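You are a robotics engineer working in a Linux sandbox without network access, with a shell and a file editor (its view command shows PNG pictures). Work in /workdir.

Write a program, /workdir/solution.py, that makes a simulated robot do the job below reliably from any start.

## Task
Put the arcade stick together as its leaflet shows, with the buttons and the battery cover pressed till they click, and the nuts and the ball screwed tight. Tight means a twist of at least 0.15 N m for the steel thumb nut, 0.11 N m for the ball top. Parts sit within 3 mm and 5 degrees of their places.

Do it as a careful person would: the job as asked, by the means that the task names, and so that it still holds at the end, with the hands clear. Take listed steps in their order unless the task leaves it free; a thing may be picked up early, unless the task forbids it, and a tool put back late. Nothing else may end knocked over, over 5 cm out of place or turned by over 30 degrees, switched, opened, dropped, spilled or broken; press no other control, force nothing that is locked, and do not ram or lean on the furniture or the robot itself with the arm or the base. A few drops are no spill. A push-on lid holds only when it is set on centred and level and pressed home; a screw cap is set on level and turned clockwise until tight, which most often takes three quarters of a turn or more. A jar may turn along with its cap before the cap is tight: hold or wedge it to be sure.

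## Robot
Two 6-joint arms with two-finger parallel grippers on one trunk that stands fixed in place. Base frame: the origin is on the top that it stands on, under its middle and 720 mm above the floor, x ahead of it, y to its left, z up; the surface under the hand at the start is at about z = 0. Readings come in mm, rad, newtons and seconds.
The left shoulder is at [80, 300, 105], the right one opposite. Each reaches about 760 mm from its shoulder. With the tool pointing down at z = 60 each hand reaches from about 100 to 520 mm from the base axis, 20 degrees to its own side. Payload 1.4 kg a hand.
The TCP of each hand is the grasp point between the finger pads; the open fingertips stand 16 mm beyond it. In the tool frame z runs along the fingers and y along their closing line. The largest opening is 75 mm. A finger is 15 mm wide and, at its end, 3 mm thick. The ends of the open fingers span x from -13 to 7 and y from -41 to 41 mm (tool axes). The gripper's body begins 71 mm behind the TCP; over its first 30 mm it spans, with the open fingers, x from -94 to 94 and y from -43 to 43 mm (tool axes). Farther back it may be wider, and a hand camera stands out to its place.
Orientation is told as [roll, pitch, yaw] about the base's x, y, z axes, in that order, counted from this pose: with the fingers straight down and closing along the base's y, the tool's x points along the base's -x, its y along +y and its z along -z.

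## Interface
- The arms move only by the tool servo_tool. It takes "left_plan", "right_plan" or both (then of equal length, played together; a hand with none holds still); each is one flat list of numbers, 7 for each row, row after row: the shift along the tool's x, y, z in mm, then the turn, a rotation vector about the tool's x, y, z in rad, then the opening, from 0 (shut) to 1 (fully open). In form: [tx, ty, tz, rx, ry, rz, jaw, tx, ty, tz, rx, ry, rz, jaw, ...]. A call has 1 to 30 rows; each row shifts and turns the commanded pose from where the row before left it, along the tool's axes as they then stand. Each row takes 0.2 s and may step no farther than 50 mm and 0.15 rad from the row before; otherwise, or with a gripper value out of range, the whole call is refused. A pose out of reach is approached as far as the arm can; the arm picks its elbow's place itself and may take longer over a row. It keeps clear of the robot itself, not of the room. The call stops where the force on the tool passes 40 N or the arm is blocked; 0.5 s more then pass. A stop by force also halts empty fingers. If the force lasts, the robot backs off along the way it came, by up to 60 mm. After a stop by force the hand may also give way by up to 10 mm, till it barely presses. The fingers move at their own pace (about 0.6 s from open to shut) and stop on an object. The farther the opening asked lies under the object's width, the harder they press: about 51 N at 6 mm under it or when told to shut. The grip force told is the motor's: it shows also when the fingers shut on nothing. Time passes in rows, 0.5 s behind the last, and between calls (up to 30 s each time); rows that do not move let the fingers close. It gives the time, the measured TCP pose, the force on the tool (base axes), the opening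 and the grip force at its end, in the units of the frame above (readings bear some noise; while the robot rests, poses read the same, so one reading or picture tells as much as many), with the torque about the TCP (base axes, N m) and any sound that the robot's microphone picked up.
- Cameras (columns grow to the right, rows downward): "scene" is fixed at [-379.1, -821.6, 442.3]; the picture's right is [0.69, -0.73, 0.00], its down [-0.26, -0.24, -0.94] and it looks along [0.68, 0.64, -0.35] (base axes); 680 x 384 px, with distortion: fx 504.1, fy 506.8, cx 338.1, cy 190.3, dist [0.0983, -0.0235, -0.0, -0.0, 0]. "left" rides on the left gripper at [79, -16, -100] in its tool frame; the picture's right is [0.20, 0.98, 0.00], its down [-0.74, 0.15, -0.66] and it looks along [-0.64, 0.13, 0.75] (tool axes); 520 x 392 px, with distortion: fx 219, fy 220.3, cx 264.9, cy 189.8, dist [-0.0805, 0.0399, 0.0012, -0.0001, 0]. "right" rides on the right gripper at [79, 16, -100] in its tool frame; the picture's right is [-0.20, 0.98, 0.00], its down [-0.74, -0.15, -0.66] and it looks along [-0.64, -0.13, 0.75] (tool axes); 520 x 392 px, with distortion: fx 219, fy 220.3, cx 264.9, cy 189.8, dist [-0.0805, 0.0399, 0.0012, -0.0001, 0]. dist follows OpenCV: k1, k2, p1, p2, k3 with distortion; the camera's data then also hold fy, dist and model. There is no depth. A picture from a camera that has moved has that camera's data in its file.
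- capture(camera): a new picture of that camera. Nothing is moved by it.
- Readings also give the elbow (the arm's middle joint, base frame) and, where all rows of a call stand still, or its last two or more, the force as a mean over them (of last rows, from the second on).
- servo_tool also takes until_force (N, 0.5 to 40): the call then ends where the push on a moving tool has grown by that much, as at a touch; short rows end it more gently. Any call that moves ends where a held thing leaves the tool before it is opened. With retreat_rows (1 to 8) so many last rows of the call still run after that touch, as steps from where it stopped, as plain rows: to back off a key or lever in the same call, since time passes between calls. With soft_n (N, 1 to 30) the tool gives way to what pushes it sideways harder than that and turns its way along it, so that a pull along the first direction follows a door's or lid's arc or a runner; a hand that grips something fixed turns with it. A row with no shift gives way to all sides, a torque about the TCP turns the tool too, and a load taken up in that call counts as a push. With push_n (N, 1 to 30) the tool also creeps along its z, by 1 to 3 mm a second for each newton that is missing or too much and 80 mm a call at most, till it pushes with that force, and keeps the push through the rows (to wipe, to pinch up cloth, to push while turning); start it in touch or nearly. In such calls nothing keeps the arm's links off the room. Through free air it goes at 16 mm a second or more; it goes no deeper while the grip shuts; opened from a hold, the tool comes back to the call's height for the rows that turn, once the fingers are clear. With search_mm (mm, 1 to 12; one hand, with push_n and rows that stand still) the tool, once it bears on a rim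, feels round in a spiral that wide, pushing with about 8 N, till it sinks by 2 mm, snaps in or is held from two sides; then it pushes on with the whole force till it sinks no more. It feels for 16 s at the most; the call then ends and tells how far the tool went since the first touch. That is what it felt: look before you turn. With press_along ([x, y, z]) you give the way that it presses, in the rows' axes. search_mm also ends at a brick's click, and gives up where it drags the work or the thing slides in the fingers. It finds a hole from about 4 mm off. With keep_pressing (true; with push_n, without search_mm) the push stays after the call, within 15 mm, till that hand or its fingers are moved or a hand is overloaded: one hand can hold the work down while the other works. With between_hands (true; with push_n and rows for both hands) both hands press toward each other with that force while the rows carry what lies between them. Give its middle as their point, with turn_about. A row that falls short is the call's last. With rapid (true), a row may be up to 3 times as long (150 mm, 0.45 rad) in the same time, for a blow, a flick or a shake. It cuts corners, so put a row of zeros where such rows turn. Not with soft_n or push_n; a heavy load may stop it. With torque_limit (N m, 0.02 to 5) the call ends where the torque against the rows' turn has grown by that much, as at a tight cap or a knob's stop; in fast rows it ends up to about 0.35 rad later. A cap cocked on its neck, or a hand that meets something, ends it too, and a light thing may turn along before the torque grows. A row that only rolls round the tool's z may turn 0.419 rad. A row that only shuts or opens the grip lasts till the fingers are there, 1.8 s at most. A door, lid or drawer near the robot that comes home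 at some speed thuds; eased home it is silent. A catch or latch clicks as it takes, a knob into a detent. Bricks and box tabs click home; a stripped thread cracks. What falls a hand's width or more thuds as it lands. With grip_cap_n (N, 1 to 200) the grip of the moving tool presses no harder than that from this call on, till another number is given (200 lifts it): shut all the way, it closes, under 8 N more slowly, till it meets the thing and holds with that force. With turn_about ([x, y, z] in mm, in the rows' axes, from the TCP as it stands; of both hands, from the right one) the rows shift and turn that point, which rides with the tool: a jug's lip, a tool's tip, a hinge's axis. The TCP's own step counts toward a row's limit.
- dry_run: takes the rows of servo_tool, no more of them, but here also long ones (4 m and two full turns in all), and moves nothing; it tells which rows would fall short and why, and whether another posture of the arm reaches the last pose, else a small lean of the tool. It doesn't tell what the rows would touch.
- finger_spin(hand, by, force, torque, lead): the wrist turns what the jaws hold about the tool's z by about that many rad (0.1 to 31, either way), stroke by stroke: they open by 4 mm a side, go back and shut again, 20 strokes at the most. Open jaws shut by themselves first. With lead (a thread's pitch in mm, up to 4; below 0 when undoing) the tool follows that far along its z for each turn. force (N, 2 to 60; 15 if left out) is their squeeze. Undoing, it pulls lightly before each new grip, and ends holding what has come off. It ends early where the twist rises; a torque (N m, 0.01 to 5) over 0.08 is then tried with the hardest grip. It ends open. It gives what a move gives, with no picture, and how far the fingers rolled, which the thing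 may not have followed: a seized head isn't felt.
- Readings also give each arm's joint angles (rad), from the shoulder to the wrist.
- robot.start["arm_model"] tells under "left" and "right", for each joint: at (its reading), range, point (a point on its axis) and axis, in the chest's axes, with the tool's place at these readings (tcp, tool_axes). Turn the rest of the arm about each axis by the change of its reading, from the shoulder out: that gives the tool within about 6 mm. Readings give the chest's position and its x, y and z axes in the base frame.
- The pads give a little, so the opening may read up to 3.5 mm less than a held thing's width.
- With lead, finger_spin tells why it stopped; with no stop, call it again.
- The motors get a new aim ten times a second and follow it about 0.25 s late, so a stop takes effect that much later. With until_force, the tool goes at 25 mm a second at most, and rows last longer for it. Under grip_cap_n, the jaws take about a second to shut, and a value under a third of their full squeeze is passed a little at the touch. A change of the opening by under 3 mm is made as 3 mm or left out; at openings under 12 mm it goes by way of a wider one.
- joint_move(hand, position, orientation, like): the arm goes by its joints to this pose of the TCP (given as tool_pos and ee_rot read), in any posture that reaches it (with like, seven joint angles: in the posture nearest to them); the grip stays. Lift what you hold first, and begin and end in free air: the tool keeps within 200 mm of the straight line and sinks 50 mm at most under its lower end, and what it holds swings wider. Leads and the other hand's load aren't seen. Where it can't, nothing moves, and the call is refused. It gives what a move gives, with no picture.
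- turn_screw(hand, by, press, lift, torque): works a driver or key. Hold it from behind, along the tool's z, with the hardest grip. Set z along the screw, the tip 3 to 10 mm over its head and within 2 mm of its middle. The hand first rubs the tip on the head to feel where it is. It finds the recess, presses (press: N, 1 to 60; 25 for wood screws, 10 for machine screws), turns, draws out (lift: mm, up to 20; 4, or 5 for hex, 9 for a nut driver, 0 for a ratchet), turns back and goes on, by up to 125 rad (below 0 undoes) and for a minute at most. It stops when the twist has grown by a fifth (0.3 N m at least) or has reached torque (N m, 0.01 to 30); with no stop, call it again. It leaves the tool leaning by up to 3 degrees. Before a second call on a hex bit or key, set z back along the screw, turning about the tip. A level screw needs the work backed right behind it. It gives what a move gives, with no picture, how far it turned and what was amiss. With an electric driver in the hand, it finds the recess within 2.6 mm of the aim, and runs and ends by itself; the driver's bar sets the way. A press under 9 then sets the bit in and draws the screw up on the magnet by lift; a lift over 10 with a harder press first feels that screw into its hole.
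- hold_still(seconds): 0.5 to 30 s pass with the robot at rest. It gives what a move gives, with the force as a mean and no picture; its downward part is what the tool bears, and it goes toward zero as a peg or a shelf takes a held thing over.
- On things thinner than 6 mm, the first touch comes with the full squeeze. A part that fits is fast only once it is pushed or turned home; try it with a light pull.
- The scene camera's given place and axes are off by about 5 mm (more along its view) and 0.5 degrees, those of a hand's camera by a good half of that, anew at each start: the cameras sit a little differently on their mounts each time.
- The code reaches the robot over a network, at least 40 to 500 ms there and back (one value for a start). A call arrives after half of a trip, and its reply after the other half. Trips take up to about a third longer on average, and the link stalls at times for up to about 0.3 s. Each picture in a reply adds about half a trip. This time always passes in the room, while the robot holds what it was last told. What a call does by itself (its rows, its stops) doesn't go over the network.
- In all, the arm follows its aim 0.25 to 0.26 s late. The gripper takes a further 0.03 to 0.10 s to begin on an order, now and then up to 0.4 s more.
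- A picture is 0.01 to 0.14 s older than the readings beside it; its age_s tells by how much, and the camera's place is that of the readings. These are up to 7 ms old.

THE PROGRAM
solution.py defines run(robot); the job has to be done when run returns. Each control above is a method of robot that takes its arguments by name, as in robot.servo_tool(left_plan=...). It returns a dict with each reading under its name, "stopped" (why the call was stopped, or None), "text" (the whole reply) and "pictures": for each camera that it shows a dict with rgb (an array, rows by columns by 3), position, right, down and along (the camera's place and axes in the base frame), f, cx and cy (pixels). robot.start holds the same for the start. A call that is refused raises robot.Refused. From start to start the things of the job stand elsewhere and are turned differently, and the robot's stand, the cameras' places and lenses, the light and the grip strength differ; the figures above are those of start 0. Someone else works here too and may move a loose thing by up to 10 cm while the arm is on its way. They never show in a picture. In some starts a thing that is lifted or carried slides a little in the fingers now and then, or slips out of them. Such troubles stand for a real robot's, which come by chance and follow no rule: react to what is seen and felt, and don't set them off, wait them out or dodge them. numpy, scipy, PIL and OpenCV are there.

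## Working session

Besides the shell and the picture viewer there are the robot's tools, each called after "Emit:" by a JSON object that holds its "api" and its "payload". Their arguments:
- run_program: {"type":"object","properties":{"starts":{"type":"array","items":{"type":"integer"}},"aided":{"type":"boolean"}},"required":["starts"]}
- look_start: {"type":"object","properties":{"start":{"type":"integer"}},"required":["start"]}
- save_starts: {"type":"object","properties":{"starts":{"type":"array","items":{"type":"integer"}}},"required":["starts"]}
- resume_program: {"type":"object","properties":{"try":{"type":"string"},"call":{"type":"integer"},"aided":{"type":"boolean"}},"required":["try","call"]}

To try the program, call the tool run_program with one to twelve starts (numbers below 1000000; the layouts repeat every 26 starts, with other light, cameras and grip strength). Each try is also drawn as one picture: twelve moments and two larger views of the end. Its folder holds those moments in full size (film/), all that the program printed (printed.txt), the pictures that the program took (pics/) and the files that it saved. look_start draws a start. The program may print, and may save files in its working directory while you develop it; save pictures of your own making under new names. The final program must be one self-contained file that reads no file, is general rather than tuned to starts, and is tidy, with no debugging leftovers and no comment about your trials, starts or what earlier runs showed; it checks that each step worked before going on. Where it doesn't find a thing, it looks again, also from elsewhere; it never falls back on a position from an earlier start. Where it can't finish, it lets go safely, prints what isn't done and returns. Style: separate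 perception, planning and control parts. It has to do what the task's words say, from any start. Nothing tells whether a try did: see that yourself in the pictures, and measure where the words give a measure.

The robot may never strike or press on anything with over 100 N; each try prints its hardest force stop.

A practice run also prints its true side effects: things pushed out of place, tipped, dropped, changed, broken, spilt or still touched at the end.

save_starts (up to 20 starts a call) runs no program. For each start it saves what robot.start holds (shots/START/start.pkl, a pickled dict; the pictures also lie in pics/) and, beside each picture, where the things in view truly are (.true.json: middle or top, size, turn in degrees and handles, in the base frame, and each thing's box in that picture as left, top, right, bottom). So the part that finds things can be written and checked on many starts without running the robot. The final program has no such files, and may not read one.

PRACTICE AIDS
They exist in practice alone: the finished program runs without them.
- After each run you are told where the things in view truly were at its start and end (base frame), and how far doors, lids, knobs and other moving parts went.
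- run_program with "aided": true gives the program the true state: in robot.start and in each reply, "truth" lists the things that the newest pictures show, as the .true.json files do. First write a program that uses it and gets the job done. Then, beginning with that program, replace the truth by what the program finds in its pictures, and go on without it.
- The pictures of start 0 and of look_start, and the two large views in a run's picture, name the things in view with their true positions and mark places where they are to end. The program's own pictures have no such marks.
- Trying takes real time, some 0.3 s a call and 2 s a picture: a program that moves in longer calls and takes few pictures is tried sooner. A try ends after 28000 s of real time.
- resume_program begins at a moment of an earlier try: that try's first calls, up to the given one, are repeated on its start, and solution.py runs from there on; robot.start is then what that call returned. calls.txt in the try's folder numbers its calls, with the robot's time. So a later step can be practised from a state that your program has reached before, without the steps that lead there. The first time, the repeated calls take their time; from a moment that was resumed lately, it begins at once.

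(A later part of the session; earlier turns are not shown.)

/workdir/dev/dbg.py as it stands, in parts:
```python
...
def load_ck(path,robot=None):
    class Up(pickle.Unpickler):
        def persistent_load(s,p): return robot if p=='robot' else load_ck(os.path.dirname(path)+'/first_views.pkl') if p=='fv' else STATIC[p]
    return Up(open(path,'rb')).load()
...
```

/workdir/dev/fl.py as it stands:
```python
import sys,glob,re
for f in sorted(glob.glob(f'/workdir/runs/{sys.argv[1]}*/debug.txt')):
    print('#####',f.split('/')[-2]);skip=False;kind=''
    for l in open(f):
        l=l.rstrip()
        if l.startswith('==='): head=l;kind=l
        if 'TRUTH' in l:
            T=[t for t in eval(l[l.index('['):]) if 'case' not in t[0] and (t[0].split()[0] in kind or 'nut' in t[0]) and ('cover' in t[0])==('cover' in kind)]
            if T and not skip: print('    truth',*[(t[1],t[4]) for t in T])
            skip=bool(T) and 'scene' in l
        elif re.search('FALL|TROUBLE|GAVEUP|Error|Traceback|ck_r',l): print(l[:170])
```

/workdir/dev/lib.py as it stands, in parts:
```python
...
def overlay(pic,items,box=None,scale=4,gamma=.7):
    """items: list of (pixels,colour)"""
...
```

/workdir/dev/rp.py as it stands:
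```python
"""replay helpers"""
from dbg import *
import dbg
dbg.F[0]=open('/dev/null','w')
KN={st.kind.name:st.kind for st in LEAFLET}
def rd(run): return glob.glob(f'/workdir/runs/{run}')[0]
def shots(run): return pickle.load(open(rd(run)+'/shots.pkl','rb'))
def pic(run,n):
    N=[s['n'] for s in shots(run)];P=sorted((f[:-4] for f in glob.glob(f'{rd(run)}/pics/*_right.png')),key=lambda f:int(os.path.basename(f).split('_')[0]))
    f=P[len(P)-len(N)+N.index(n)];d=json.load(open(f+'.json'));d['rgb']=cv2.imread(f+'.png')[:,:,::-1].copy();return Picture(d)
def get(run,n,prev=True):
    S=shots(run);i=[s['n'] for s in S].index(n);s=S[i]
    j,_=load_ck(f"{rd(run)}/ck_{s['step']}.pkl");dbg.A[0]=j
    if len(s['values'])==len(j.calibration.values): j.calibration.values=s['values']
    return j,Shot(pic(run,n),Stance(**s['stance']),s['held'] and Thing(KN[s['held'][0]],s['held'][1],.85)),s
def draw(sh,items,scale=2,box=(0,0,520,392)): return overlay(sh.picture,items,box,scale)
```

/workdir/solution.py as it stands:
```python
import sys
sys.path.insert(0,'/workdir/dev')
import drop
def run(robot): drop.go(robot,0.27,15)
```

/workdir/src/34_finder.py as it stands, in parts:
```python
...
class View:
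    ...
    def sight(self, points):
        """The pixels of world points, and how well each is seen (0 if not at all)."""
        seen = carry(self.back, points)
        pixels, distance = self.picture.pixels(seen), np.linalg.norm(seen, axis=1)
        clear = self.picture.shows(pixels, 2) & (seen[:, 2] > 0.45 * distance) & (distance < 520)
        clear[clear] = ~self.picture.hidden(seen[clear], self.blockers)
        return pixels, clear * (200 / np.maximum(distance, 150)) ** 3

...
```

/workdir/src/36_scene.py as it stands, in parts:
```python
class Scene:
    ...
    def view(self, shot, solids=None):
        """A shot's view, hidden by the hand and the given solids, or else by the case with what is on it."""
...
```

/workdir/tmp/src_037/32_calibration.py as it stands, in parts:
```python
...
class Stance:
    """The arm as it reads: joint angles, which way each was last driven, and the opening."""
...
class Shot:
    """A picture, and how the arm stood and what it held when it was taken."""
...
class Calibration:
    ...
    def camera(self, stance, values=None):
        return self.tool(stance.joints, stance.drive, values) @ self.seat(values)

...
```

```bash
cd /workdir && n=$(grep -n "nut slipped" runs/041_start7/debug.txt | head -1 | cut -d: -f1); sed -n "$((n-26)),$((n+16))p" runs/041_start7/debug.txt | cut -c1-260; echo ...; awk -v n=$n 'NR>n' runs/041_start7/debug.txt | grep -n "comes_off\|stroke\|turns\|TROUBLE\|===\|feel_in" | head -20
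```

```text
    #779 t1092 n1 tcp [ 281.  -133.    79.2] y54 F [ 0.3 -0.9 -1.9] Mz -0.02 w 8.6 g 37.8  
    #780 t1093 n1 tcp [ 281.3 -133.3   79.4] y54 F [ 0.2 -0.1 -0.4] Mz 0.01 w 18.3 g 0.1  
    #781 t1095 n6 tcp [ 281.9 -132.6  128.3] y54 F [-1.5 -0.9 -2. ] Mz 0.03 w 18.3 g 0.1  
=== 11 thumb nut t 1096.3
CHECKPOINT ck_11 call 782
  grasp at [281.  51.] roll 2 lean 8 clear 35 strain 0.0 r 413 foot inf skew 0 off [0. 0.] 
    #783 t1099 n7 tcp [278.   51.9 155.3] y61 F [-2.  -1.1 -1.9] Mz 0.04 w 35.5 g 0.1  
  shot #785
  stock 5 / 5 thumb nut d [-1.5  1.5]; thumb nut d [-1.5  1.8];
  grasp at [279.  53.] roll 2 lean 8 clear 35 strain 0.0 r 414 foot inf skew 0 off [0. 0.] 
    #786 t1102 n6 tcp [277.8  52.2  31.6] y60 F [-0.3  0.1  0.5] Mz -0.03 w 35.5 g 0.1  
  shot #788
  stock 5 / 5 thumb nut d [-0.8 -0.8]; thumb nut d [0. 0.];
    #789 t1105 n1 tcp [276.3  49.6  25. ] y60 F [0.9 2.  0.3] Mz 0.0 w 35.5 g 0.0  
    #791 t1107 n1 tcp [276.4  51.2  24.9] y60 F [0.8 1.1 0.3] Mz 0.03 w 35.5 g 0.0  
  settled 1.4 -1.1
    #793 t1109 n2 tcp [276.5  51.4  14. ] y60 F [0.5 2.2 0.8] Mz 0.0 w 35.5 g 0.0  
    #795 t1111 n1 tcp [275.7  49.6  16.5] y60 F [-0.9 -1.6 -1.3] Mz 0.02 w 35.5 g 0.0  
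    #797 t1113 n1 tcp [278.   52.9  16.3] y60 F [0.8 1.3 0.3] Mz 0.02 w 35.5 g 0.0  
    #799 t1115 n1 tcp [276.4  50.1  15.4] y60 F [1.4 0.9 0.3] Mz -0.03 w 35.5 g 0.1  
  settled 1.3 -0.3
    #801 t1117 n1 tcp [276.5  49.8  15.2] y60 F [ 0.1 -0.1 -0.5] Mz -0.03 w 21.1 g 39.2 {'grip_cap_n': 40.0} 
  shot #803
  grasped [-1.07 -0.   15.48] axis [-7.9  0.1] 0.95
    #804 t1120 n3 tcp [276.   49.6  27.5] y60 F [ 0.7 -0.2 -0.6] Mz -0.03 w 21.1 g 38.8  
    #806 t1123 n16 tcp [277.2  43.7 148.4] y57 F [ 0.3  0.5 -0.9] Mz 0.05 w 0.8 g 0.1  ['heard: thud', 'stopped in row 7 (right hand): the held thing left the tool; the commanded pose is now the measured one']
  TROUBLE the thumb nut slipped out of the fingers
  TRUTH scene [('arcade stick case', [296.0, -213.0, 32.0], [0.0, 65.0], -95.0, 0), ('steel thumb nut', [190.0, 61.0, 11.0], [-2.0, 25.0], 179.0, 90), ('steel thumb nut', [478.0, 6.0, 5.0], [0.0, 9.0], -65.0, 0)]
  TRUTH right [('arcade stick case', [296.0, -213.0, 32.0], [0.0, 65.0], -95.0, 0), ('steel thumb nut', [192.0, 61.0, 11.0], [-4.0, 26.0], 179.0, 90), ('steel thumb nut', [478.0, 6.0, 5.0], [0.0, 9.0], -65.0, 0)]
CHECKPOINT ck_r4 call 808
    #809 t1126 n6 tcp [284.6 -72.7 151. ] y85 F [0.5 1.3 0.7] Mz -0.03 w 0.0 g 3.1  
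  shot #811
    #812 t1130 n11 tcp [323.2 -77.4 156.8] y20 F [0.1 1.2 1.2] Mz -0.01 w 0.0 g 3.3  
  shot #814
    #815 t1133 n6 tcp [187.6 -96.9 155.4] y23 F [ 1.1  1.2 -0.2] Mz 0.02 w 0.0 g 3.4  
  shot #817
    #818 t1137 n12 tcp [ 186.1 -113.   154.8] y95 F [0.  0.1 0. ] Mz -0.06 w 0.0 g 4.0  
  shot #820
    #821 t1142 n14 tcp [ 256.3 -265.1  154.5] y10 F [-1.7 -0.5 -1.5] Mz -0.02 w 0.0 g 3.3  
  shot #824
    #825 t1149 n19 tcp [ 212.8 -380.1  155.7] y-90 F [-0.3  0.3 -0.3] Mz -0.04 w 0.0 g 3.6  
  shot #827
    #828 t1154 n15 tcp [ 257.1 -415.7  154.4] y-6 F [-0.6  0.9 -1.5] Mz 0.03 w 0.0 g 3.0  
...
121:  feel_in True
126:  stroke 119
351:  TROUBLE the thumb nut does not get tight
355:=== 12 thumb nut t 1841.8
385:  feel_in True
390:  stroke 210
483:  turns 6.1
485:=== 13 shaft sleeve t 2145.2
506:  TROUBLE practice: 13 shaft sleeve slipped
616:  feel_in True
622:=== 14 dust washer t 2360.2
655:  feel_in True
661:=== 15 ball top t 2401.2
700:  feel_in True
705:  stroke 238
757:  turns 3.0
```

```bash
cd /workdir && n=$(grep -n "=== 1 " runs/041_start6/debug.txt | head -1 | cut -d: -f1); sed -n "$((n)),$((n+400))p" runs/041_start6/debug.txt | grep -v "may_pass False" | cut -c1-330 | head -40; grep -c "may_pass False" runs/041_start6/debug.txt
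```

```text
=== 1 battery cover t 429.8
CHECKPOINT ck_1 call 240
    #241 t431 n1 tcp [ 302.4 -200.4   79.1] y89 F [-0.1 -0.3 -1.1] Mz -0.02 w 50.4 g 0.0  
  may_pass True #242 r 173 50.0
  grasp at [ 198. -410.] roll -61 lean -0 clear 42 strain 0.0 r 176 foot 43 skew 0 off [0. 0.] 
    #243 t438 n30 tcp [ 199.7 -412.1  150.2] y-99 F [ 1.1 -0.2 -0.1] Mz 0.0 w 50.4 g 0.0  
  shot #245
  stock 15 / 15 battery cover d [-0.   0.9];
  may_pass True #246 r 172 50.0
  grasp at [ 198. -409.] roll -62 lean -0 clear 42 strain 0.0 r 176 foot 43 skew 0 off [0. 0.] 
    #247 t442 n6 tcp [ 198.7 -409.9   37.1] y-99 F [0.9 0.8 1.7] Mz -0.02 w 50.4 g 0.0  
  shot #249
  stock 15 / 15 NEW battery cover [ 112. -378.] 0.98; LOST battery cover;
    #265 t447 n1 tcp [ 197.9 -409.2   36.1] y-99 F [ 0.5 -1.4  0.5] Mz 0.02 w 55.3 g 0.1  
    #271 t449 n1 tcp [ 197.8 -409.1   36. ] y-99 F [0.3 0.4 0. ] Mz 0.01 w 50.4 g 0.2  
    #273 t450 n1 tcp [ 197.7 -409.1   35.9] y-99 F [-0.3  0.5  0.2] Mz 0.01 w 55.3 g 0.0  
    #291 t453 n1 tcp [ 197.8 -408.7   35.6] y-99 F [-0.1  0.5  0.5] Mz 0.0 w 50.4 g 0.1  
    #293 t454 n1 tcp [ 197.7 -408.8   35.7] y-100 F [ 0.  -0.3 -0.1] Mz 0.01 w 55.3 g 0.0  
    #297 t456 n1 tcp [ 197.7 -408.6   35.5] y-99 F [0.6 0.2 0.3] Mz 0.01 w 75.0 g 0.1  
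    #299 t458 n1 tcp [ 197.6 -408.7   35.4] y-100 F [ 1.2 -0.3  0. ] Mz 0.0 w 54.9 g 0.1  
    #303 t459 n1 tcp [ 197.9 -408.5   35.4] y-100 F [-0.6 -0.4  0.3] Mz 0.02 w 75.0 g 0.0  
    #305 t460 n1 tcp [ 197.4 -409.1   34.9] y-100 F [ 0.1  0.9 -0.2] Mz 0.01 w 64.0 g 0.0  
    #310 t462 n1 tcp [ 198.1 -408.7   34.8] y-100 F [-1.1  0.   0.9] Mz 0.01 w 50.2 g 0.0  
    #312 t463 n1 tcp [ 197.9 -408.9   34.8] y-100 F [-0.3 -0.1  0. ] Mz 0.0 w 64.2 g 0.1  
    #314 t464 n1 tcp [ 197.8 -408.9   34.7] y-100 F [-0.3  0.5  0.5] Mz -0.01 w 75.0 g 0.1  
    #316 t466 n1 tcp [ 197.9 -408.8   34.7] y-100 F [ 0.  -0.8 -0.2] Mz 0.0 w 55.1 g 0.1  
    #318 t467 n1 tcp [ 197.8 -408.9   34.7] y-100 F [0. 0. 1.] Mz 0.0 w 64.0 g 0.1  
    #329 t470 n1 tcp [ 197.9 -408.8   34.7] y-100 F [0.1 0.7 1.4] Mz -0.03 w 54.1 g 0.1  
    #331 t471 n1 tcp [ 197.9 -408.8   34.7] y-100 F [0.6 0.5 0.6] Mz -0.01 w 64.0 g 0.0  
    #340 t474 n1 tcp [ 197.9 -408.8   34.6] y-100 F [-0.9 -0.7  0. ] Mz 0.02 w 54.1 g 0.1  
    #342 t475 n1 tcp [ 197.9 -408.8   34.6] y-100 F [ 0.1 -0.1  0.7] Mz -0.01 w 64.0 g 0.0  
    #350 t477 n1 tcp [ 197.9 -408.8   34.6] y-100 F [-0.9  0.   0.6] Mz -0.01 w 75.0 g 0.2  
    #352 t478 n1 tcp [ 198.  -408.7   34.6] y-100 F [0.4 1.8 0.4] Mz 0.02 w 64.0 g 0.1  
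    #354 t479 n1 tcp [ 197.9 -408.8   34.6] y-100 F [0.4 0.2 0.9] Mz 0.02 w 75.0 g 0.1  
    #356 t480 n1 tcp [ 197.9 -408.7   34.6] y-100 F [-0.9  0.6  0.1] Mz 0.02 w 64.0 g 0.1  
    #358 t482 n1 tcp [ 197.8 -408.8   34.6] y-100 F [-0.1  0.5 -0.4] Mz 0.0 w 54.0 g 0.0  
    #360 t483 n1 tcp [ 197.9 -408.6   34.6] y-100 F [-0.6 -0.2  0.4] Mz 0.05 w 75.0 g 0.0  
    #362 t485 n1 tcp [ 197.9 -408.7   34.6] y-100 F [0.  0.3 0.2] Mz 0.0 w 64.0 g 0.1  
    #364 t486 n1 tcp [ 197.9 -408.7   34.6] y-100 F [-0.5  0.4 -0.1] Mz 0.0 w 75.0 g 0.1  
  TROUBLE the hand finds no way to a place
809
```

```bash
cd /workdir && n=$(grep -n "=== 1 " runs/041_start6/debug.txt | head -1 | cut -d: -f1); sed -n "$((n)),$((n+1200))p" runs/041_start6/debug.txt | grep -v "may_pass False\| n1 tcp" | cut -c1-420 | sed -n 14,40p; cat tmp/m.py; python tmp/m.py 041_start6 249 249; n=$(grep -n "stroke 119" runs/041_start7/debug.txt | head -1 | cut -d: -f1);  sed -n "$((n-22)),$((n+230))p" runs/041_start7/debug.txt | grep "torque_limit\|grasped\|part\|TROUBLE" | cut -c1-170 | head -60
```

```text
  may_pass True #393 r 92 0
  DRAG [ 112. -378.] [ 49.5 -49.5] roll -23 tilt 16
    #394 t498 n20 tcp [ 113.4 -378.6   41.4] y-80 F [ 0.  -1.9  0.4] Mz -0.03 w 0.0 g 29.3  
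  shot #396
  stock 15 / 15 battery cover d [-0.8  0.5];
    #397 t501 n26 tcp [ 111.9 -378.1   34.5] y-80 F [-0.4  0.6  0.5] Mz 0.01 w 0.0 g 28.8  ["right hand out of reach, approached as far as the arm can: row 3 (row 3: the arm would meet the robot's body; short by 4.0 mm and 0.0 rad)"]
  TROUBLE the arm was stopped (out of reach)
  TROUBLE the hand finds no way to a place
  may_pass True #545 r 92 0
  DRAG [ 111. -377.] [ 49.5 -49.5] roll -23 tilt 16
    #546 t556 n15 tcp [ 112.4 -381.7   38.5] y-80 F [-0.4 -0.9  2. ] Mz -0.01 w 0.4 g 0.1  
  shot #549
  stock 15 / 15 battery cover d [-0.2  0.1];
    #550 t560 n25 tcp [ 112.5 -382.3   28.7] y-80 F [-0.6 -0.3  2.3] Mz 0.03 w 0.4 g 0.1  ["right hand out of reach, approached as far as the arm can: row 3 (row 3: the arm would meet the robot's body; short by 5.0 mm and 0.0 rad)"]
  TROUBLE the arm was stopped (out of reach)
  TROUBLE the hand finds no way to a place
  TROUBLE the hand finds no way to a place
  TROUBLE the hand finds no way to a place
  TROUBLE the hand finds no way to a place
  TROUBLE the hand finds no way to a place
  TROUBLE the hand finds no way to a place
  TROUBLE the hand finds no way to a place
  TROUBLE the hand finds no way to a place
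  TROUBLE the battery cover could not be set in
  GAVEUP the battery cover could not be set in
=== 2 white button t 771.5
CHECKPOINT ck_2 call 1242
import sys,cv2,numpy as np,glob,os,json
run,a,b=sys.argv[1],int(sys.argv[2]),int(sys.argv[3])
P=sorted(glob.glob(f'/workdir/runs/{run}/pics/*_right.png'),key=lambda f:int(os.path.basename(f).split('_')[0]))
sel=P[a:b];ims=[cv2.resize(cv2.imread(p),None,fx=.6,fy=.6,interpolation=cv2.INTER_AREA) for p in sel]
for i,(im,p) in enumerate(zip(ims,sel)): cv2.putText(im,f'{a+i}:'+os.path.basename(p)[:-10]+str(np.round(json.load(open(p[:-4]+'.json'))['position']).astype(int)),(5,20),0,.5,(0,255,0),1)
while len(ims)%4: ims.append(ims[0]*0)
cv2.imwrite('/workdir/tmp/o.png',np.vstack([np.hstack(ims[i:i+4]) for i in range(0,len(ims),4)]))
  grasped [ 0.35  0.08 14.99] axis [-0.1 -0.1] 0.86
    #928 t1348 n17 tcp [ 238.4 -127.9  149.3] y-6 F [ 0.7 -0.7  0.2] Mz 0.02 w 21.4 g 38.1 part [-0.2 -0.9 88.3]  
    #931 t1351 n4 tcp [ 240.  -127.4   90.1] y-6 F [-0.1 -0.6  0.8] Mz 0.03 w 21.4 g 38.2 part [-0.8  0.7 29.1]  
    #934 t1353 n1 tcp [ 238.6 -128.3   83.5] y-6 F [0.8 1.2 0.5] Mz 0.01 w 21.4 g 37.9 part [ 0.4 -0.8 22.5]  
    #936 t1356 n3 tcp [ 238.5 -128.    72.3] y-6 F [-0.3 -0.6  0.2] Mz 0.0 w 21.4 g 38.5 part [ 0.  -0.8 11.3]  
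    #937 t1357 n2 tcp [ 238.8 -129.    71.5] y-6 F [0.  0.8 1.1] Mz -0.03 w 21.4 g 38.1 part [ 1.  -0.4 10.5]  
    #950 t1378 n16 tcp [ 239.3 -127.8   67.6] y44 F [-0.4 -0.6 -0.3] Mz 0.01 w 21.8 g 24.4 {'torque_limit': 0.12} 
    #958 t1393 n16 tcp [ 239.6 -127.6   67.8] y44 F [-1.6 -0.1 -0.3] Mz 0.03 w 20.7 g 22.0 {'torque_limit': 0.12} 
    #967 t1408 n16 tcp [ 239.  -128.3   67.1] y45 F [ 0.5 -0.4 -0.5] Mz 0.05 w 21.8 g 24.3 {'torque_limit': 0.12} 
    #975 t1424 n17 tcp [ 239.8 -128.    68. ] y44 F [-0.8  0.3  1.1] Mz 0.05 w 21.8 g 22.5 {'torque_limit': 0.12} 
    #983 t1439 n16 tcp [ 239.4 -128.2   68.1] y44 F [-0.6  0.   0.3] Mz 0.03 w 20.7 g 23.4 {'torque_limit': 0.12} 
    #992 t1455 n16 tcp [ 238.9 -128.4   69. ] y45 F [-0.7  0.3  1.6] Mz 0.06 w 21.8 g 24.5 {'torque_limit': 0.12} 
    #1000 t1470 n17 tcp [ 239.7 -127.2   67.6] y44 F [-1.5 -1.2  0.1] Mz 0.02 w 21.4 g 22.4 {'torque_limit': 0.12} 
    #1009 t1486 n16 tcp [ 239.6 -128.4   68.9] y45 F [-0.8 -0.6  0.4] Mz 0.03 w 20.7 g 23.1 {'torque_limit': 0.12} 
    #1017 t1502 n17 tcp [ 239.5 -128.    69. ] y45 F [0.2 0.4 0.9] Mz 0.07 w 21.8 g 25.0 {'torque_limit': 0.12} 
    #1025 t1518 n17 tcp [ 239.9 -127.6   67.9] y44 F [ 0.5  0.8 -0.1] Mz 0.02 w 21.4 g 23.4 {'torque_limit': 0.12} 
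    #1033 t1532 n16 tcp [ 238.7 -127.6   67.3] y44 F [-1.3 -0.9  0. ] Mz 0.0 w 21.1 g 22.8 {'torque_limit': 0.12} 
    #1044 t1550 n16 tcp [ 239.  -127.6   68.1] y44 F [-1.6 -2.   0.3] Mz 0.06 w 21.8 g 23.2 {'torque_limit': 0.12} 
    #1052 t1564 n16 tcp [ 240.1 -126.6   67.4] y44 F [1.3 0.7 0.2] Mz 0.04 w 20.7 g 21.7 {'torque_limit': 0.12} 
    #1060 t1579 n16 tcp [ 239.5 -127.5   68.9] y45 F [0.5 0.5 2. ] Mz 0.07 w 21.4 g 23.9 {'torque_limit': 0.12} 
    #1069 t1596 n17 tcp [ 240.1 -127.1   68. ] y45 F [0.2 0.8 1.7] Mz 0.03 w 21.8 g 23.8 {'torque_limit': 0.12} 
    #1077 t1610 n16 tcp [ 239.6 -126.9   68. ] y45 F [ 0.5 -0.9  1.3] Mz 0.01 w 20.7 g 23.1 {'torque_limit': 0.12} 
    #1085 t1625 n16 tcp [ 239.  -128.2   67.5] y44 F [-0.7 -0.4 -0.2] Mz 0.02 w 21.8 g 25.2 {'torque_limit': 0.12} 
    #1093 t1640 n17 tcp [ 239.9 -126.9   67.4] y44 F [-0.8  0.1 -0.2] Mz 0.06 w 21.4 g 23.1 {'torque_limit': 0.12} 
    #1101 t1655 n17 tcp [ 239.5 -128.    67.5] y44 F [-2.  -1.2 -0.2] Mz 0.04 w 20.7 g 23.1 {'torque_limit': 0.12} 
    #1109 t1669 n16 tcp [ 240.6 -127.3   67.9] y44 F [-0.7  0.6  0.1] Mz 0.06 w 21.8 g 24.7 {'torque_limit': 0.12} 
    #1117 t1685 n16 tcp [ 239.1 -127.9   68.9] y44 F [-0.1  0.6  0.9] Mz 0.01 w 20.7 g 24.7 {'torque_limit': 0.12} 
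    #1125 t1699 n16 tcp [ 239.5 -128.6   67.9] y44 F [-2.9 -2.6 -0.6] Mz -0.01 w 21.8 g 24.7 {'torque_limit': 0.12} 
    #1134 t1715 n16 tcp [ 240.5 -128.3   68. ] y44 F [-1.  -1.9 -0.2] Mz 0.01 w 21.4 g 23.3 {'torque_limit': 0.12} 
    #1144 t1732 n16 tcp [ 241.  -128.4   69.1] y44 F [-0.7 -0.3  0.9] Mz 0.0 w 21.1 g 23.3 {'torque_limit': 0.12} 
    #1152 t1746 n16 tcp [ 240.2 -127.6   68.2] y44 F [-0.6 -1.2  0.4] Mz 0.04 w 21.8 g 25.0 {'torque_limit': 0.12} 
    #1163 t1763 n16 tcp [ 238.9 -128.4   69.2] y44 F [-0.8 -0.1  0. ] Mz 0.05 w 21.1 g 23.5 {'torque_limit': 0.12} 
    #1173 t1780 n16 tcp [ 239.7 -129.    69.3] y44 F [-1.1 -1.3 -0.4] Mz 0.09 w 21.1 g 24.1 {'torque_limit': 0.12} 
    #1181 t1795 n16 tcp [ 239.8 -126.5   67.7] y44 F [0.7 0.1 0.3] Mz 0.04 w 21.8 g 23.0 {'torque_limit': 0.12} 
    #1189 t1809 n17 tcp [ 240.4 -127.9   68.3] y44 F [-0.6  0.6  0.4] Mz 0.01 w 20.7 g 22.9 {'torque_limit': 0.12} 
    #1198 t1825 n17 tcp [ 239.8 -128.4   68.4] y44 F [0.1 0.8 0.2] Mz 0.0 w 21.8 g 24.9 {'torque_limit': 0.12} 
    #1206 t1840 n17 tcp [ 239.9 -127.7   68.4] y44 F [-2.6 -2.7 -1.2] Mz 0.06 w 21.8 g 23.4 {'torque_limit': 0.12} 
  TROUBLE the thumb nut does not get tightTraceback (most recent call last):
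  File "/workdir/tmp/m.py", line 7, in <module>
    cv2.imwrite('/workdir/tmp/o.png',np.vstack([np.hstack(ims[i:i+4]) for i in range(0,len(ims),4)]))
                                     ~~~~~~~~~^^^^^^^^^^^^^^^^^^^^^^^^^^^^^^^^^^^^^^^^^^^^^^^^^^^^^^
    return _nx.concatenate(arrs, 0, dtype=dtype, casting=casting)
           ~~~~~~~~~~~~~~~^^^^^^^^^^^^^^^^^^^^^^^^^^^^^^^^^^^^^^^
ValueError: need at least one array to concatenate
```

```bash
cd /workdir && python dev/fl.py 041_start7 | grep -A14 "nut slipped" | cut -c1-150; n=$(grep -n "nut slipped" runs/041_start7/debug.txt | head -1 | cut -d: -f1); awk -v n=$n 'NR>n' runs/041_start7/debug.txt | grep "shot\|grasped\|RECOV" | head -30 | tr '\n' ' '; cat > dev/t44.py <<'E'
"""crops round a world point: run ck x y z half shots"""
from rp import *
a=sys.argv;run=a[1];S={s['n']:s for s in shots(run)};j,_=load_ck(f'{rd(run)}/ck_{a[2]}.pkl');dbg.A[0]=j;P=np.array(list(map(float,a[3:6])));ims=[]
for n in map(int,a[7:]):
    v=j.scene.view(Shot(pic(run,n),Stance(**S[n]['stance'])));u=v.sight(P[None])[0][0];h=float(a[6])*219/np.linalg.norm(v.camera[:3,3]-P)
    ims.append(cv2.resize(overlay(v.picture,[(np.zeros((0,2)),(0,0,0))],(u[0]-h,u[1]-h,u[0]+h,u[1]+h),300/(2*h)+1e-6),(300,300)))
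cv2.imwrite(os.environ.get('O','/workdir/tmp/o.png'),np.hstack(ims))
E
```

```text
  TROUBLE the thumb nut slipped out of the fingers
    truth ([190.0, 61.0, 11.0], 90) ([478.0, 6.0, 5.0], 0)
CHECKPOINT ck_r4 call 808
  FALL traces [[294, -146, 46], [267, -134, 46], [183, 64, 0], [330, -281, 46], [249, -293, 46], [321, -329, 46], [258, -257, 46], [378, 148, 0]] 8
  FALL near [ 294. -146.   46.] views 4 -> [ 274.5 -135.    56.7] tilt 80 s 0.32 #851
  FALL seen None
  FALL near [ 267. -134.   46.] views 4 -> [ 235.1 -141.4   55.1] tilt 126 s 0.34 #864
  FALL seen None
  FALL near [183.  64.   0.] views 4 -> [183.7  56.9  10.3] tilt 102 s 0.78 #876
  FALL seen [183.7  56.9  10.3] tilt 102 s 0.78
  FALL waist lean 40 rel 62 roll 14 open 37
  FALL put [168.1  42.7   0. ] yaw 179.6 tilt 0.0
    truth ([176.0, 49.0, 5.0], 180) ([478.0, 6.0, 5.0], 0)
  FALL near [168.  43.   0.] views 4 -> [168.1  43.6   4.4] tilt 3 s 0.93 #907
  FALL seen [167.7  43.4   4.5] tilt 0 s 0.94
  shot #811   shot #814   shot #817   shot #820   shot #824   shot #827   shot #830   shot #833   shot #836   shot #839   shot #842   shot #845   shot #848   shot #851   shot #855   shot #858   shot #861   shot #864   shot #867   shot #870   shot #873   shot #876   shot #898   shot #901   shot #904   shot #907   FALL RECOVERED thumb nut   shot #910   shot #914   shot #925 
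```

```bash
cd /workdir; cp solution.py tmp/drop_solution.py; cp tmp/solution_038.py solution.py; wc -l src/*.py tmp/solution_038.py
```

```text
    30 src/00_head.py
   198 src/10_geometry.py
   150 src/20_kit.py
   174 src/30_outline.py
   162 src/32_calibration.py
   158 src/34_finder.py
    61 src/35_fallen.py
   192 src/36_scene.py
   254 src/40_planner.py
   117 src/50_arm.py
   118 src/55_hand.py
   270 src/60_job.py
  1687 tmp/solution_038.py
  3571 total
```

```bash
cd /workdir; cat src/60_job.py
```

```text
# ========================================================================= the job

# Where a part is tried, in turn, round the place at which its hole is seen.
PECKS = [shift(radius * np.cos(angle), radius * np.sin(angle))
         for radius, angles in ((0.0, (0, 0)), (1.2, (0, 180, 60, 240, 120, 300)), (2.4, (30, 210, 90, 270, 150, 330)))
         for angle in np.array(angles) * DEG]


class Assembly:
    """Works through the leaflet, and checks each step before the next."""

    def __init__(self, robot):
        start = robot.start
        self.calibration = Calibration(inverse(read_tool(start)) @ read_camera(start["pictures"]["right"]))
        self.scene = Scene(self.calibration)
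        self.arm = Arm(robot, self.calibration)
        self.planner = Planner(self.scene, self.arm)
        self.hand = Hand(self.arm, self.planner)
        self.todo = list(LEAFLET)

    def work(self):
        self.survey()
        while self.todo:
            self.mount(self.todo[0])
            self.todo.pop(0)

    # ------------------------------------------------------------------ looking

    def look_from(self, poses, opening=None):
        """A picture from the end of a way, or from as far as the arm gets along it."""
        with suppress(Trouble):
            self.hand.go(poses, opening=opening)
        return self.hand.shoot()

    def look_round(self):
        """Pictures from the poses of the sweep, the nearest first."""
        poses = self.planner.sweep()
        while poses:
            pose = poses.pop(np.argmin([apart(pose, self.arm.tool) for pose in poses]))
            yield self.look_from(self.planner.route(self.arm.tool, pose), 0)

    def take_stock(self, shots):
        kinds = [step.kind for step in self.todo]
        self.scene.take_stock(shots, kinds[1:] if self.hand.held else kinds)

    def survey(self):
        """Finds the case, calibrates the hand on it, and finds the parts and the clutter round them."""
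        self.hand.go([self.planner.raised(self.arm.tool, 180), self.planner.raised(hand_pose((280, -350, 0), 0), 180)])
        shots = [self.look_from([pose], 0) for pose in self.planner.sweep()]
        for shot in [shot for shot in shots if self.scene.see_case(shot) is None]:
            self.scene.see_case(shot)
        if not self.calibration.knows_case:
            raise Trouble("the case is not in sight")
        for pose, opening in self.planner.case_views():
            shots.append(self.look_from([pose], opening))
            self.scene.see_fingers(shots[-1])
            self.scene.see_case(shots[-1])
        self.take_stock(shots)
        self.scene.map_clutter(shots)

    def locate(self, kind):
        """A loose part of this kind; if none is known, the table is searched."""
        shots, search = [], self.look_round()
        while not any(thing.kind is kind for thing in self.scene.loose):
            shots.append(next(search, None))
            if shots[-1] is None:
                raise Lost(f"no {kind.name} stands on the table")
            self.scene.see_case(shots[-1])
            self.take_stock(shots)
        return next(thing for thing in self.scene.loose if thing.kind is kind)

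    def look_closely(self, kind, place):
        """A part that lies any way up near a place, or None."""
        shots = [self.look_from(self.planner.route(self.arm.tool, pose), 0) for pose in self.planner.views_of(place)]
        return self.scene.see_fallen(kind, shots, place) if len(shots) > 1 else None

    def track_down(self, kind):
        """Searches the table and the case's top for a part that has fallen."""
        shots = list(self.look_round())
        for shot in shots:
            self.scene.see_case(shot)
        for place in self.scene.traces(kind, shots)[:5]:
            if thing := self.look_closely(kind, place):
                return thing
        raise Trouble(f"the {kind.name} is not in sight")

    def stays(self, thing):
        """Looks at a part again, and tells whether it is still where it was."""
        was = thing.pose
        self.take_stock([self.hand.shoot()])
        return thing in self.scene.loose and apart(thing.pose, was) < 6

    def sight_slot(self, step, must_see=False):
        """A step's place on the case's top, and the held part, as they are seen from here."""
        shot, was = self.hand.shoot(), self.calibration.case()
        case = self.scene.see_case(shot)
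        if case is None and must_see and all(self.scene.see_case(shot) is None for shot in self.look_round()):
            raise Trouble("the case is not in sight")
        if apart(self.calibration.case() @ shift(*step.place), was @ shift(*step.place)) > 6:
            raise Trouble("the case has moved")
        self.hand.held = self.scene.see_held(shot)
        case = self.calibration.case() if case is None else case
        slot = case @ shift(*step.place)
        joystick = next((thing for thing in self.scene.mounted if thing.kind is JOYSTICK), None)
        if joystick and step.place == WELL:
            slot = case @ shift(*self.scene.see_mounted(shot, case, joystick, 1.0).pose[:2, 3])
        return upright(*slot[:3, 3], yaw_of(slot))

    # ------------------------------------------------------------------ the steps

    def mount(self, step):
        """Does one step of the leaflet; after a mishap it tries again, with a fresh grip every other time."""
        lost = False
        for attempt in range(6):
            try:
                if lost:
                    self.recover(step.kind)
                if self.hand.held and attempt % 2 == 0:
                    self.set_down()
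                if not self.hand.held:
                    self.pick(step)
                seat = self.insert(step)
                break
            except Trouble as trouble:
                print(f"Trying again: {trouble}.")
                lost = isinstance(trouble, Lost)
        else:
            raise Trouble(f"the {step.kind.name} could not be set in")
        if step.turns:
            self.screw(step, seat)
        else:
            self.hand.let_go()
        self.hand.rise(step.kind.rise + 12)
        self.scene.mounted.append(Thing(step.kind, upright(*step.place, step.seat)))

    def pick(self, step):
        kind, hand = step.kind, self.hand
        for _ in range(8):
            thing = self.locate(kind)
            try:
                grasp = self.planner.grasp(thing, step)
            except Trouble:
                self.slide_out(thing)
                continue
            hand.travel(self.planner.raised(thing.pose @ grasp, TRAVEL_HEIGHT), opening=kind.opening(grasp))
            if not self.stays(thing):
                continue
            grasp = self.planner.grasp(thing, step)
            hand.travel(shift(z=kind.rise + 10) @ thing.pose @ grasp, opening=kind.opening(grasp))
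            if self.stays(thing) and self.take(thing, grasp):
                if not kind.awkward(grasp) and self.planner.placing_cost(step, hand.held.pose) < np.inf:
                    return
                self.set_down()
        raise Trouble(f"the {kind.name} could not be picked up")

    def slide_out(self, thing):
        """Slides a part that the fingers cannot get round to where they can."""
        start, way = self.planner.drag(thing)
        self.hand.travel(shift(z=15) @ start, opening=0)
        if self.stays(thing):
            self.hand.go([shift(*share * way, -6) @ start for share in np.linspace(0, 1, 8)], pace=5.0, touching=True)
            thing.pose = shift(*0.85 * way) @ thing.pose
            self.hand.rise(30)

    def take(self, thing, grasp):
        """Comes down on a part from just above it, grips and lifts it; tells whether that worked."""
        kind, hand = thing.kind, self.hand
        hand.settle(shift(z=kind.rise + 3) @ thing.pose @ grasp, 1.8, 2.5)
        for higher in (0.0, 1.3):
            goal = shift(z=higher) @ thing.pose @ grasp
            hand.settle(goal, 1.5, 0.9, 3)
            if hand.miss(goal)[1] < 3 and hand.shut(kind, grasp):
                hand.held = self.scene.see_grasped(hand.shoot(), thing)
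                self.scene.loose.remove(thing)
                self.scene.bare.append(thing.pose[:2, 3])
                hand.rise(15)
                return True
            self.arm.grip(kind.opening(grasp))
        hand.rise(kind.rise + 10)
        return False

    def put_away(self):
        """Lets the held part go on a bare patch of the table; gives its pose there if it stands."""
        hand, held = self.hand, self.hand.held
        spot = self.planner.parking(held)
        hand.travel(shift(z=10) @ spot)
        hand.glide(shift(z=-5) @ spot, 4.0, touching=True)
        pose = self.arm.tool @ held.pose
        hand.let_go(14.0)
        hand.rise(held.kind.rise + 12)
        return upright(*carry(pose, [0, 0, held.kind.height / 2])[:2], 0, yaw_of(pose))

    def set_down(self):
        self.scene.loose.insert(0, Thing(self.hand.held.kind, self.put_away()))

    def recover(self, kind):
        """Finds a part that has fallen, and turns it over in steps till it stands."""
        hand, thing = self.hand, self.track_down(kind)
        for _ in range(6):
            if thing.stands:
                self.scene.loose.insert(0, thing)
                return
            tool, opening = self.planner.waist_grasp(thing)
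            hand.travel(shift(z=45) @ tool, opening=opening)
            hand.settle(shift(z=30) @ tool, 1.8, 2.5)
            hand.settle(tool, 1.5, 1.5, 3)
            self.arm.grip(0, grip_cap_n=hand.SQUEEZE)
            hand.held = Thing(kind, inverse(self.arm.tool) @ thing.pose)
            hand.rise(15)
            thing = self.look_closely(kind, self.put_away()) or self.track_down(kind)
        raise Trouble(f"the {kind.name} could not be stood up")

    def insert(self, step):
        """Sets the held part in and presses it home; gives the pose of its seat in the world."""
        hand = self.hand
        yaw = self.planner.placing(step, hand.held.pose)
        slot = self.calibration.case() @ shift(*step.place)

        def tool(height):
            return slot @ upright(0, 0, height, yaw) @ inverse(hand.held.pose)
        hand.travel(self.planner.raised(tool(step.entry + 20), max(TRAVEL_HEIGHT, tool(step.entry + 20)[2, 3])))
        slot = self.sight_slot(step, must_see=True)
        hand.travel(tool(step.entry + 10))
        for peck in PECKS:
            slot = self.sight_slot(step) @ peck
            hand.settle(tool(step.entry + 4), 0.8, 2.0)
            clicks = self.arm.clicks
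            if hand.feel_in(tool(step.inside)) or step.turns and not hand.comes_off():
                break
            hand.glide(tool(step.entry + 10))
        else:
            raise Trouble(f"the {step.kind.name} does not go in")
        slot = shift(*(self.arm.tool @ hand.held.pose)[:2, 3] - slot[:2, 3]) @ slot
        if step.turns:
            return slot @ shift(z=step.seat)
        hand.glide(tool(step.seat), 6.0, touching=True)
        for force in (10, 16, 22, 28, 33) if step.clicks else (5, 10):
            hand.press(force)
            if self.arm.clicks > clicks if step.clicks else hand.miss(tool(step.seat))[1] < 2:
                return slot @ shift(z=step.seat)
        raise Trouble(f"the {step.kind.name} does not go home")

    def screw(self, step, seat):
        self.hand.press(4)
        self.hand.let_go(8.0)
        turns = self.hand.turn_till_tight(step.kind, *self.planner.stroke(step.kind, seat), step.turns + 4)
        if turns < 0.6 * step.turns:
            raise Trouble(f"the {step.kind.name} jams on its thread")

    def retire(self):
        """Sets down what the hand still holds, and takes the hand clear of the work."""
        with suppress(Trouble):
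            if self.hand.held:
                self.set_down()
        with suppress(Trouble):
            if not self.hand.held and self.arm.width > self.arm.opening + 2:
                self.hand.let_go()
            self.hand.travel(self.planner.raised(hand_pose((280, -380, 0), 0), 170))


def run(robot):
    assembly = Assembly(robot)
    try:
        assembly.work()
        print("The arcade stick is put together.")
    except (Trouble, robot.Refused) as trouble:
        print(f"Stopped: {trouble}. Not done: {', '.join(step.kind.name for step in assembly.todo)}.")
    assembly.retire()
```

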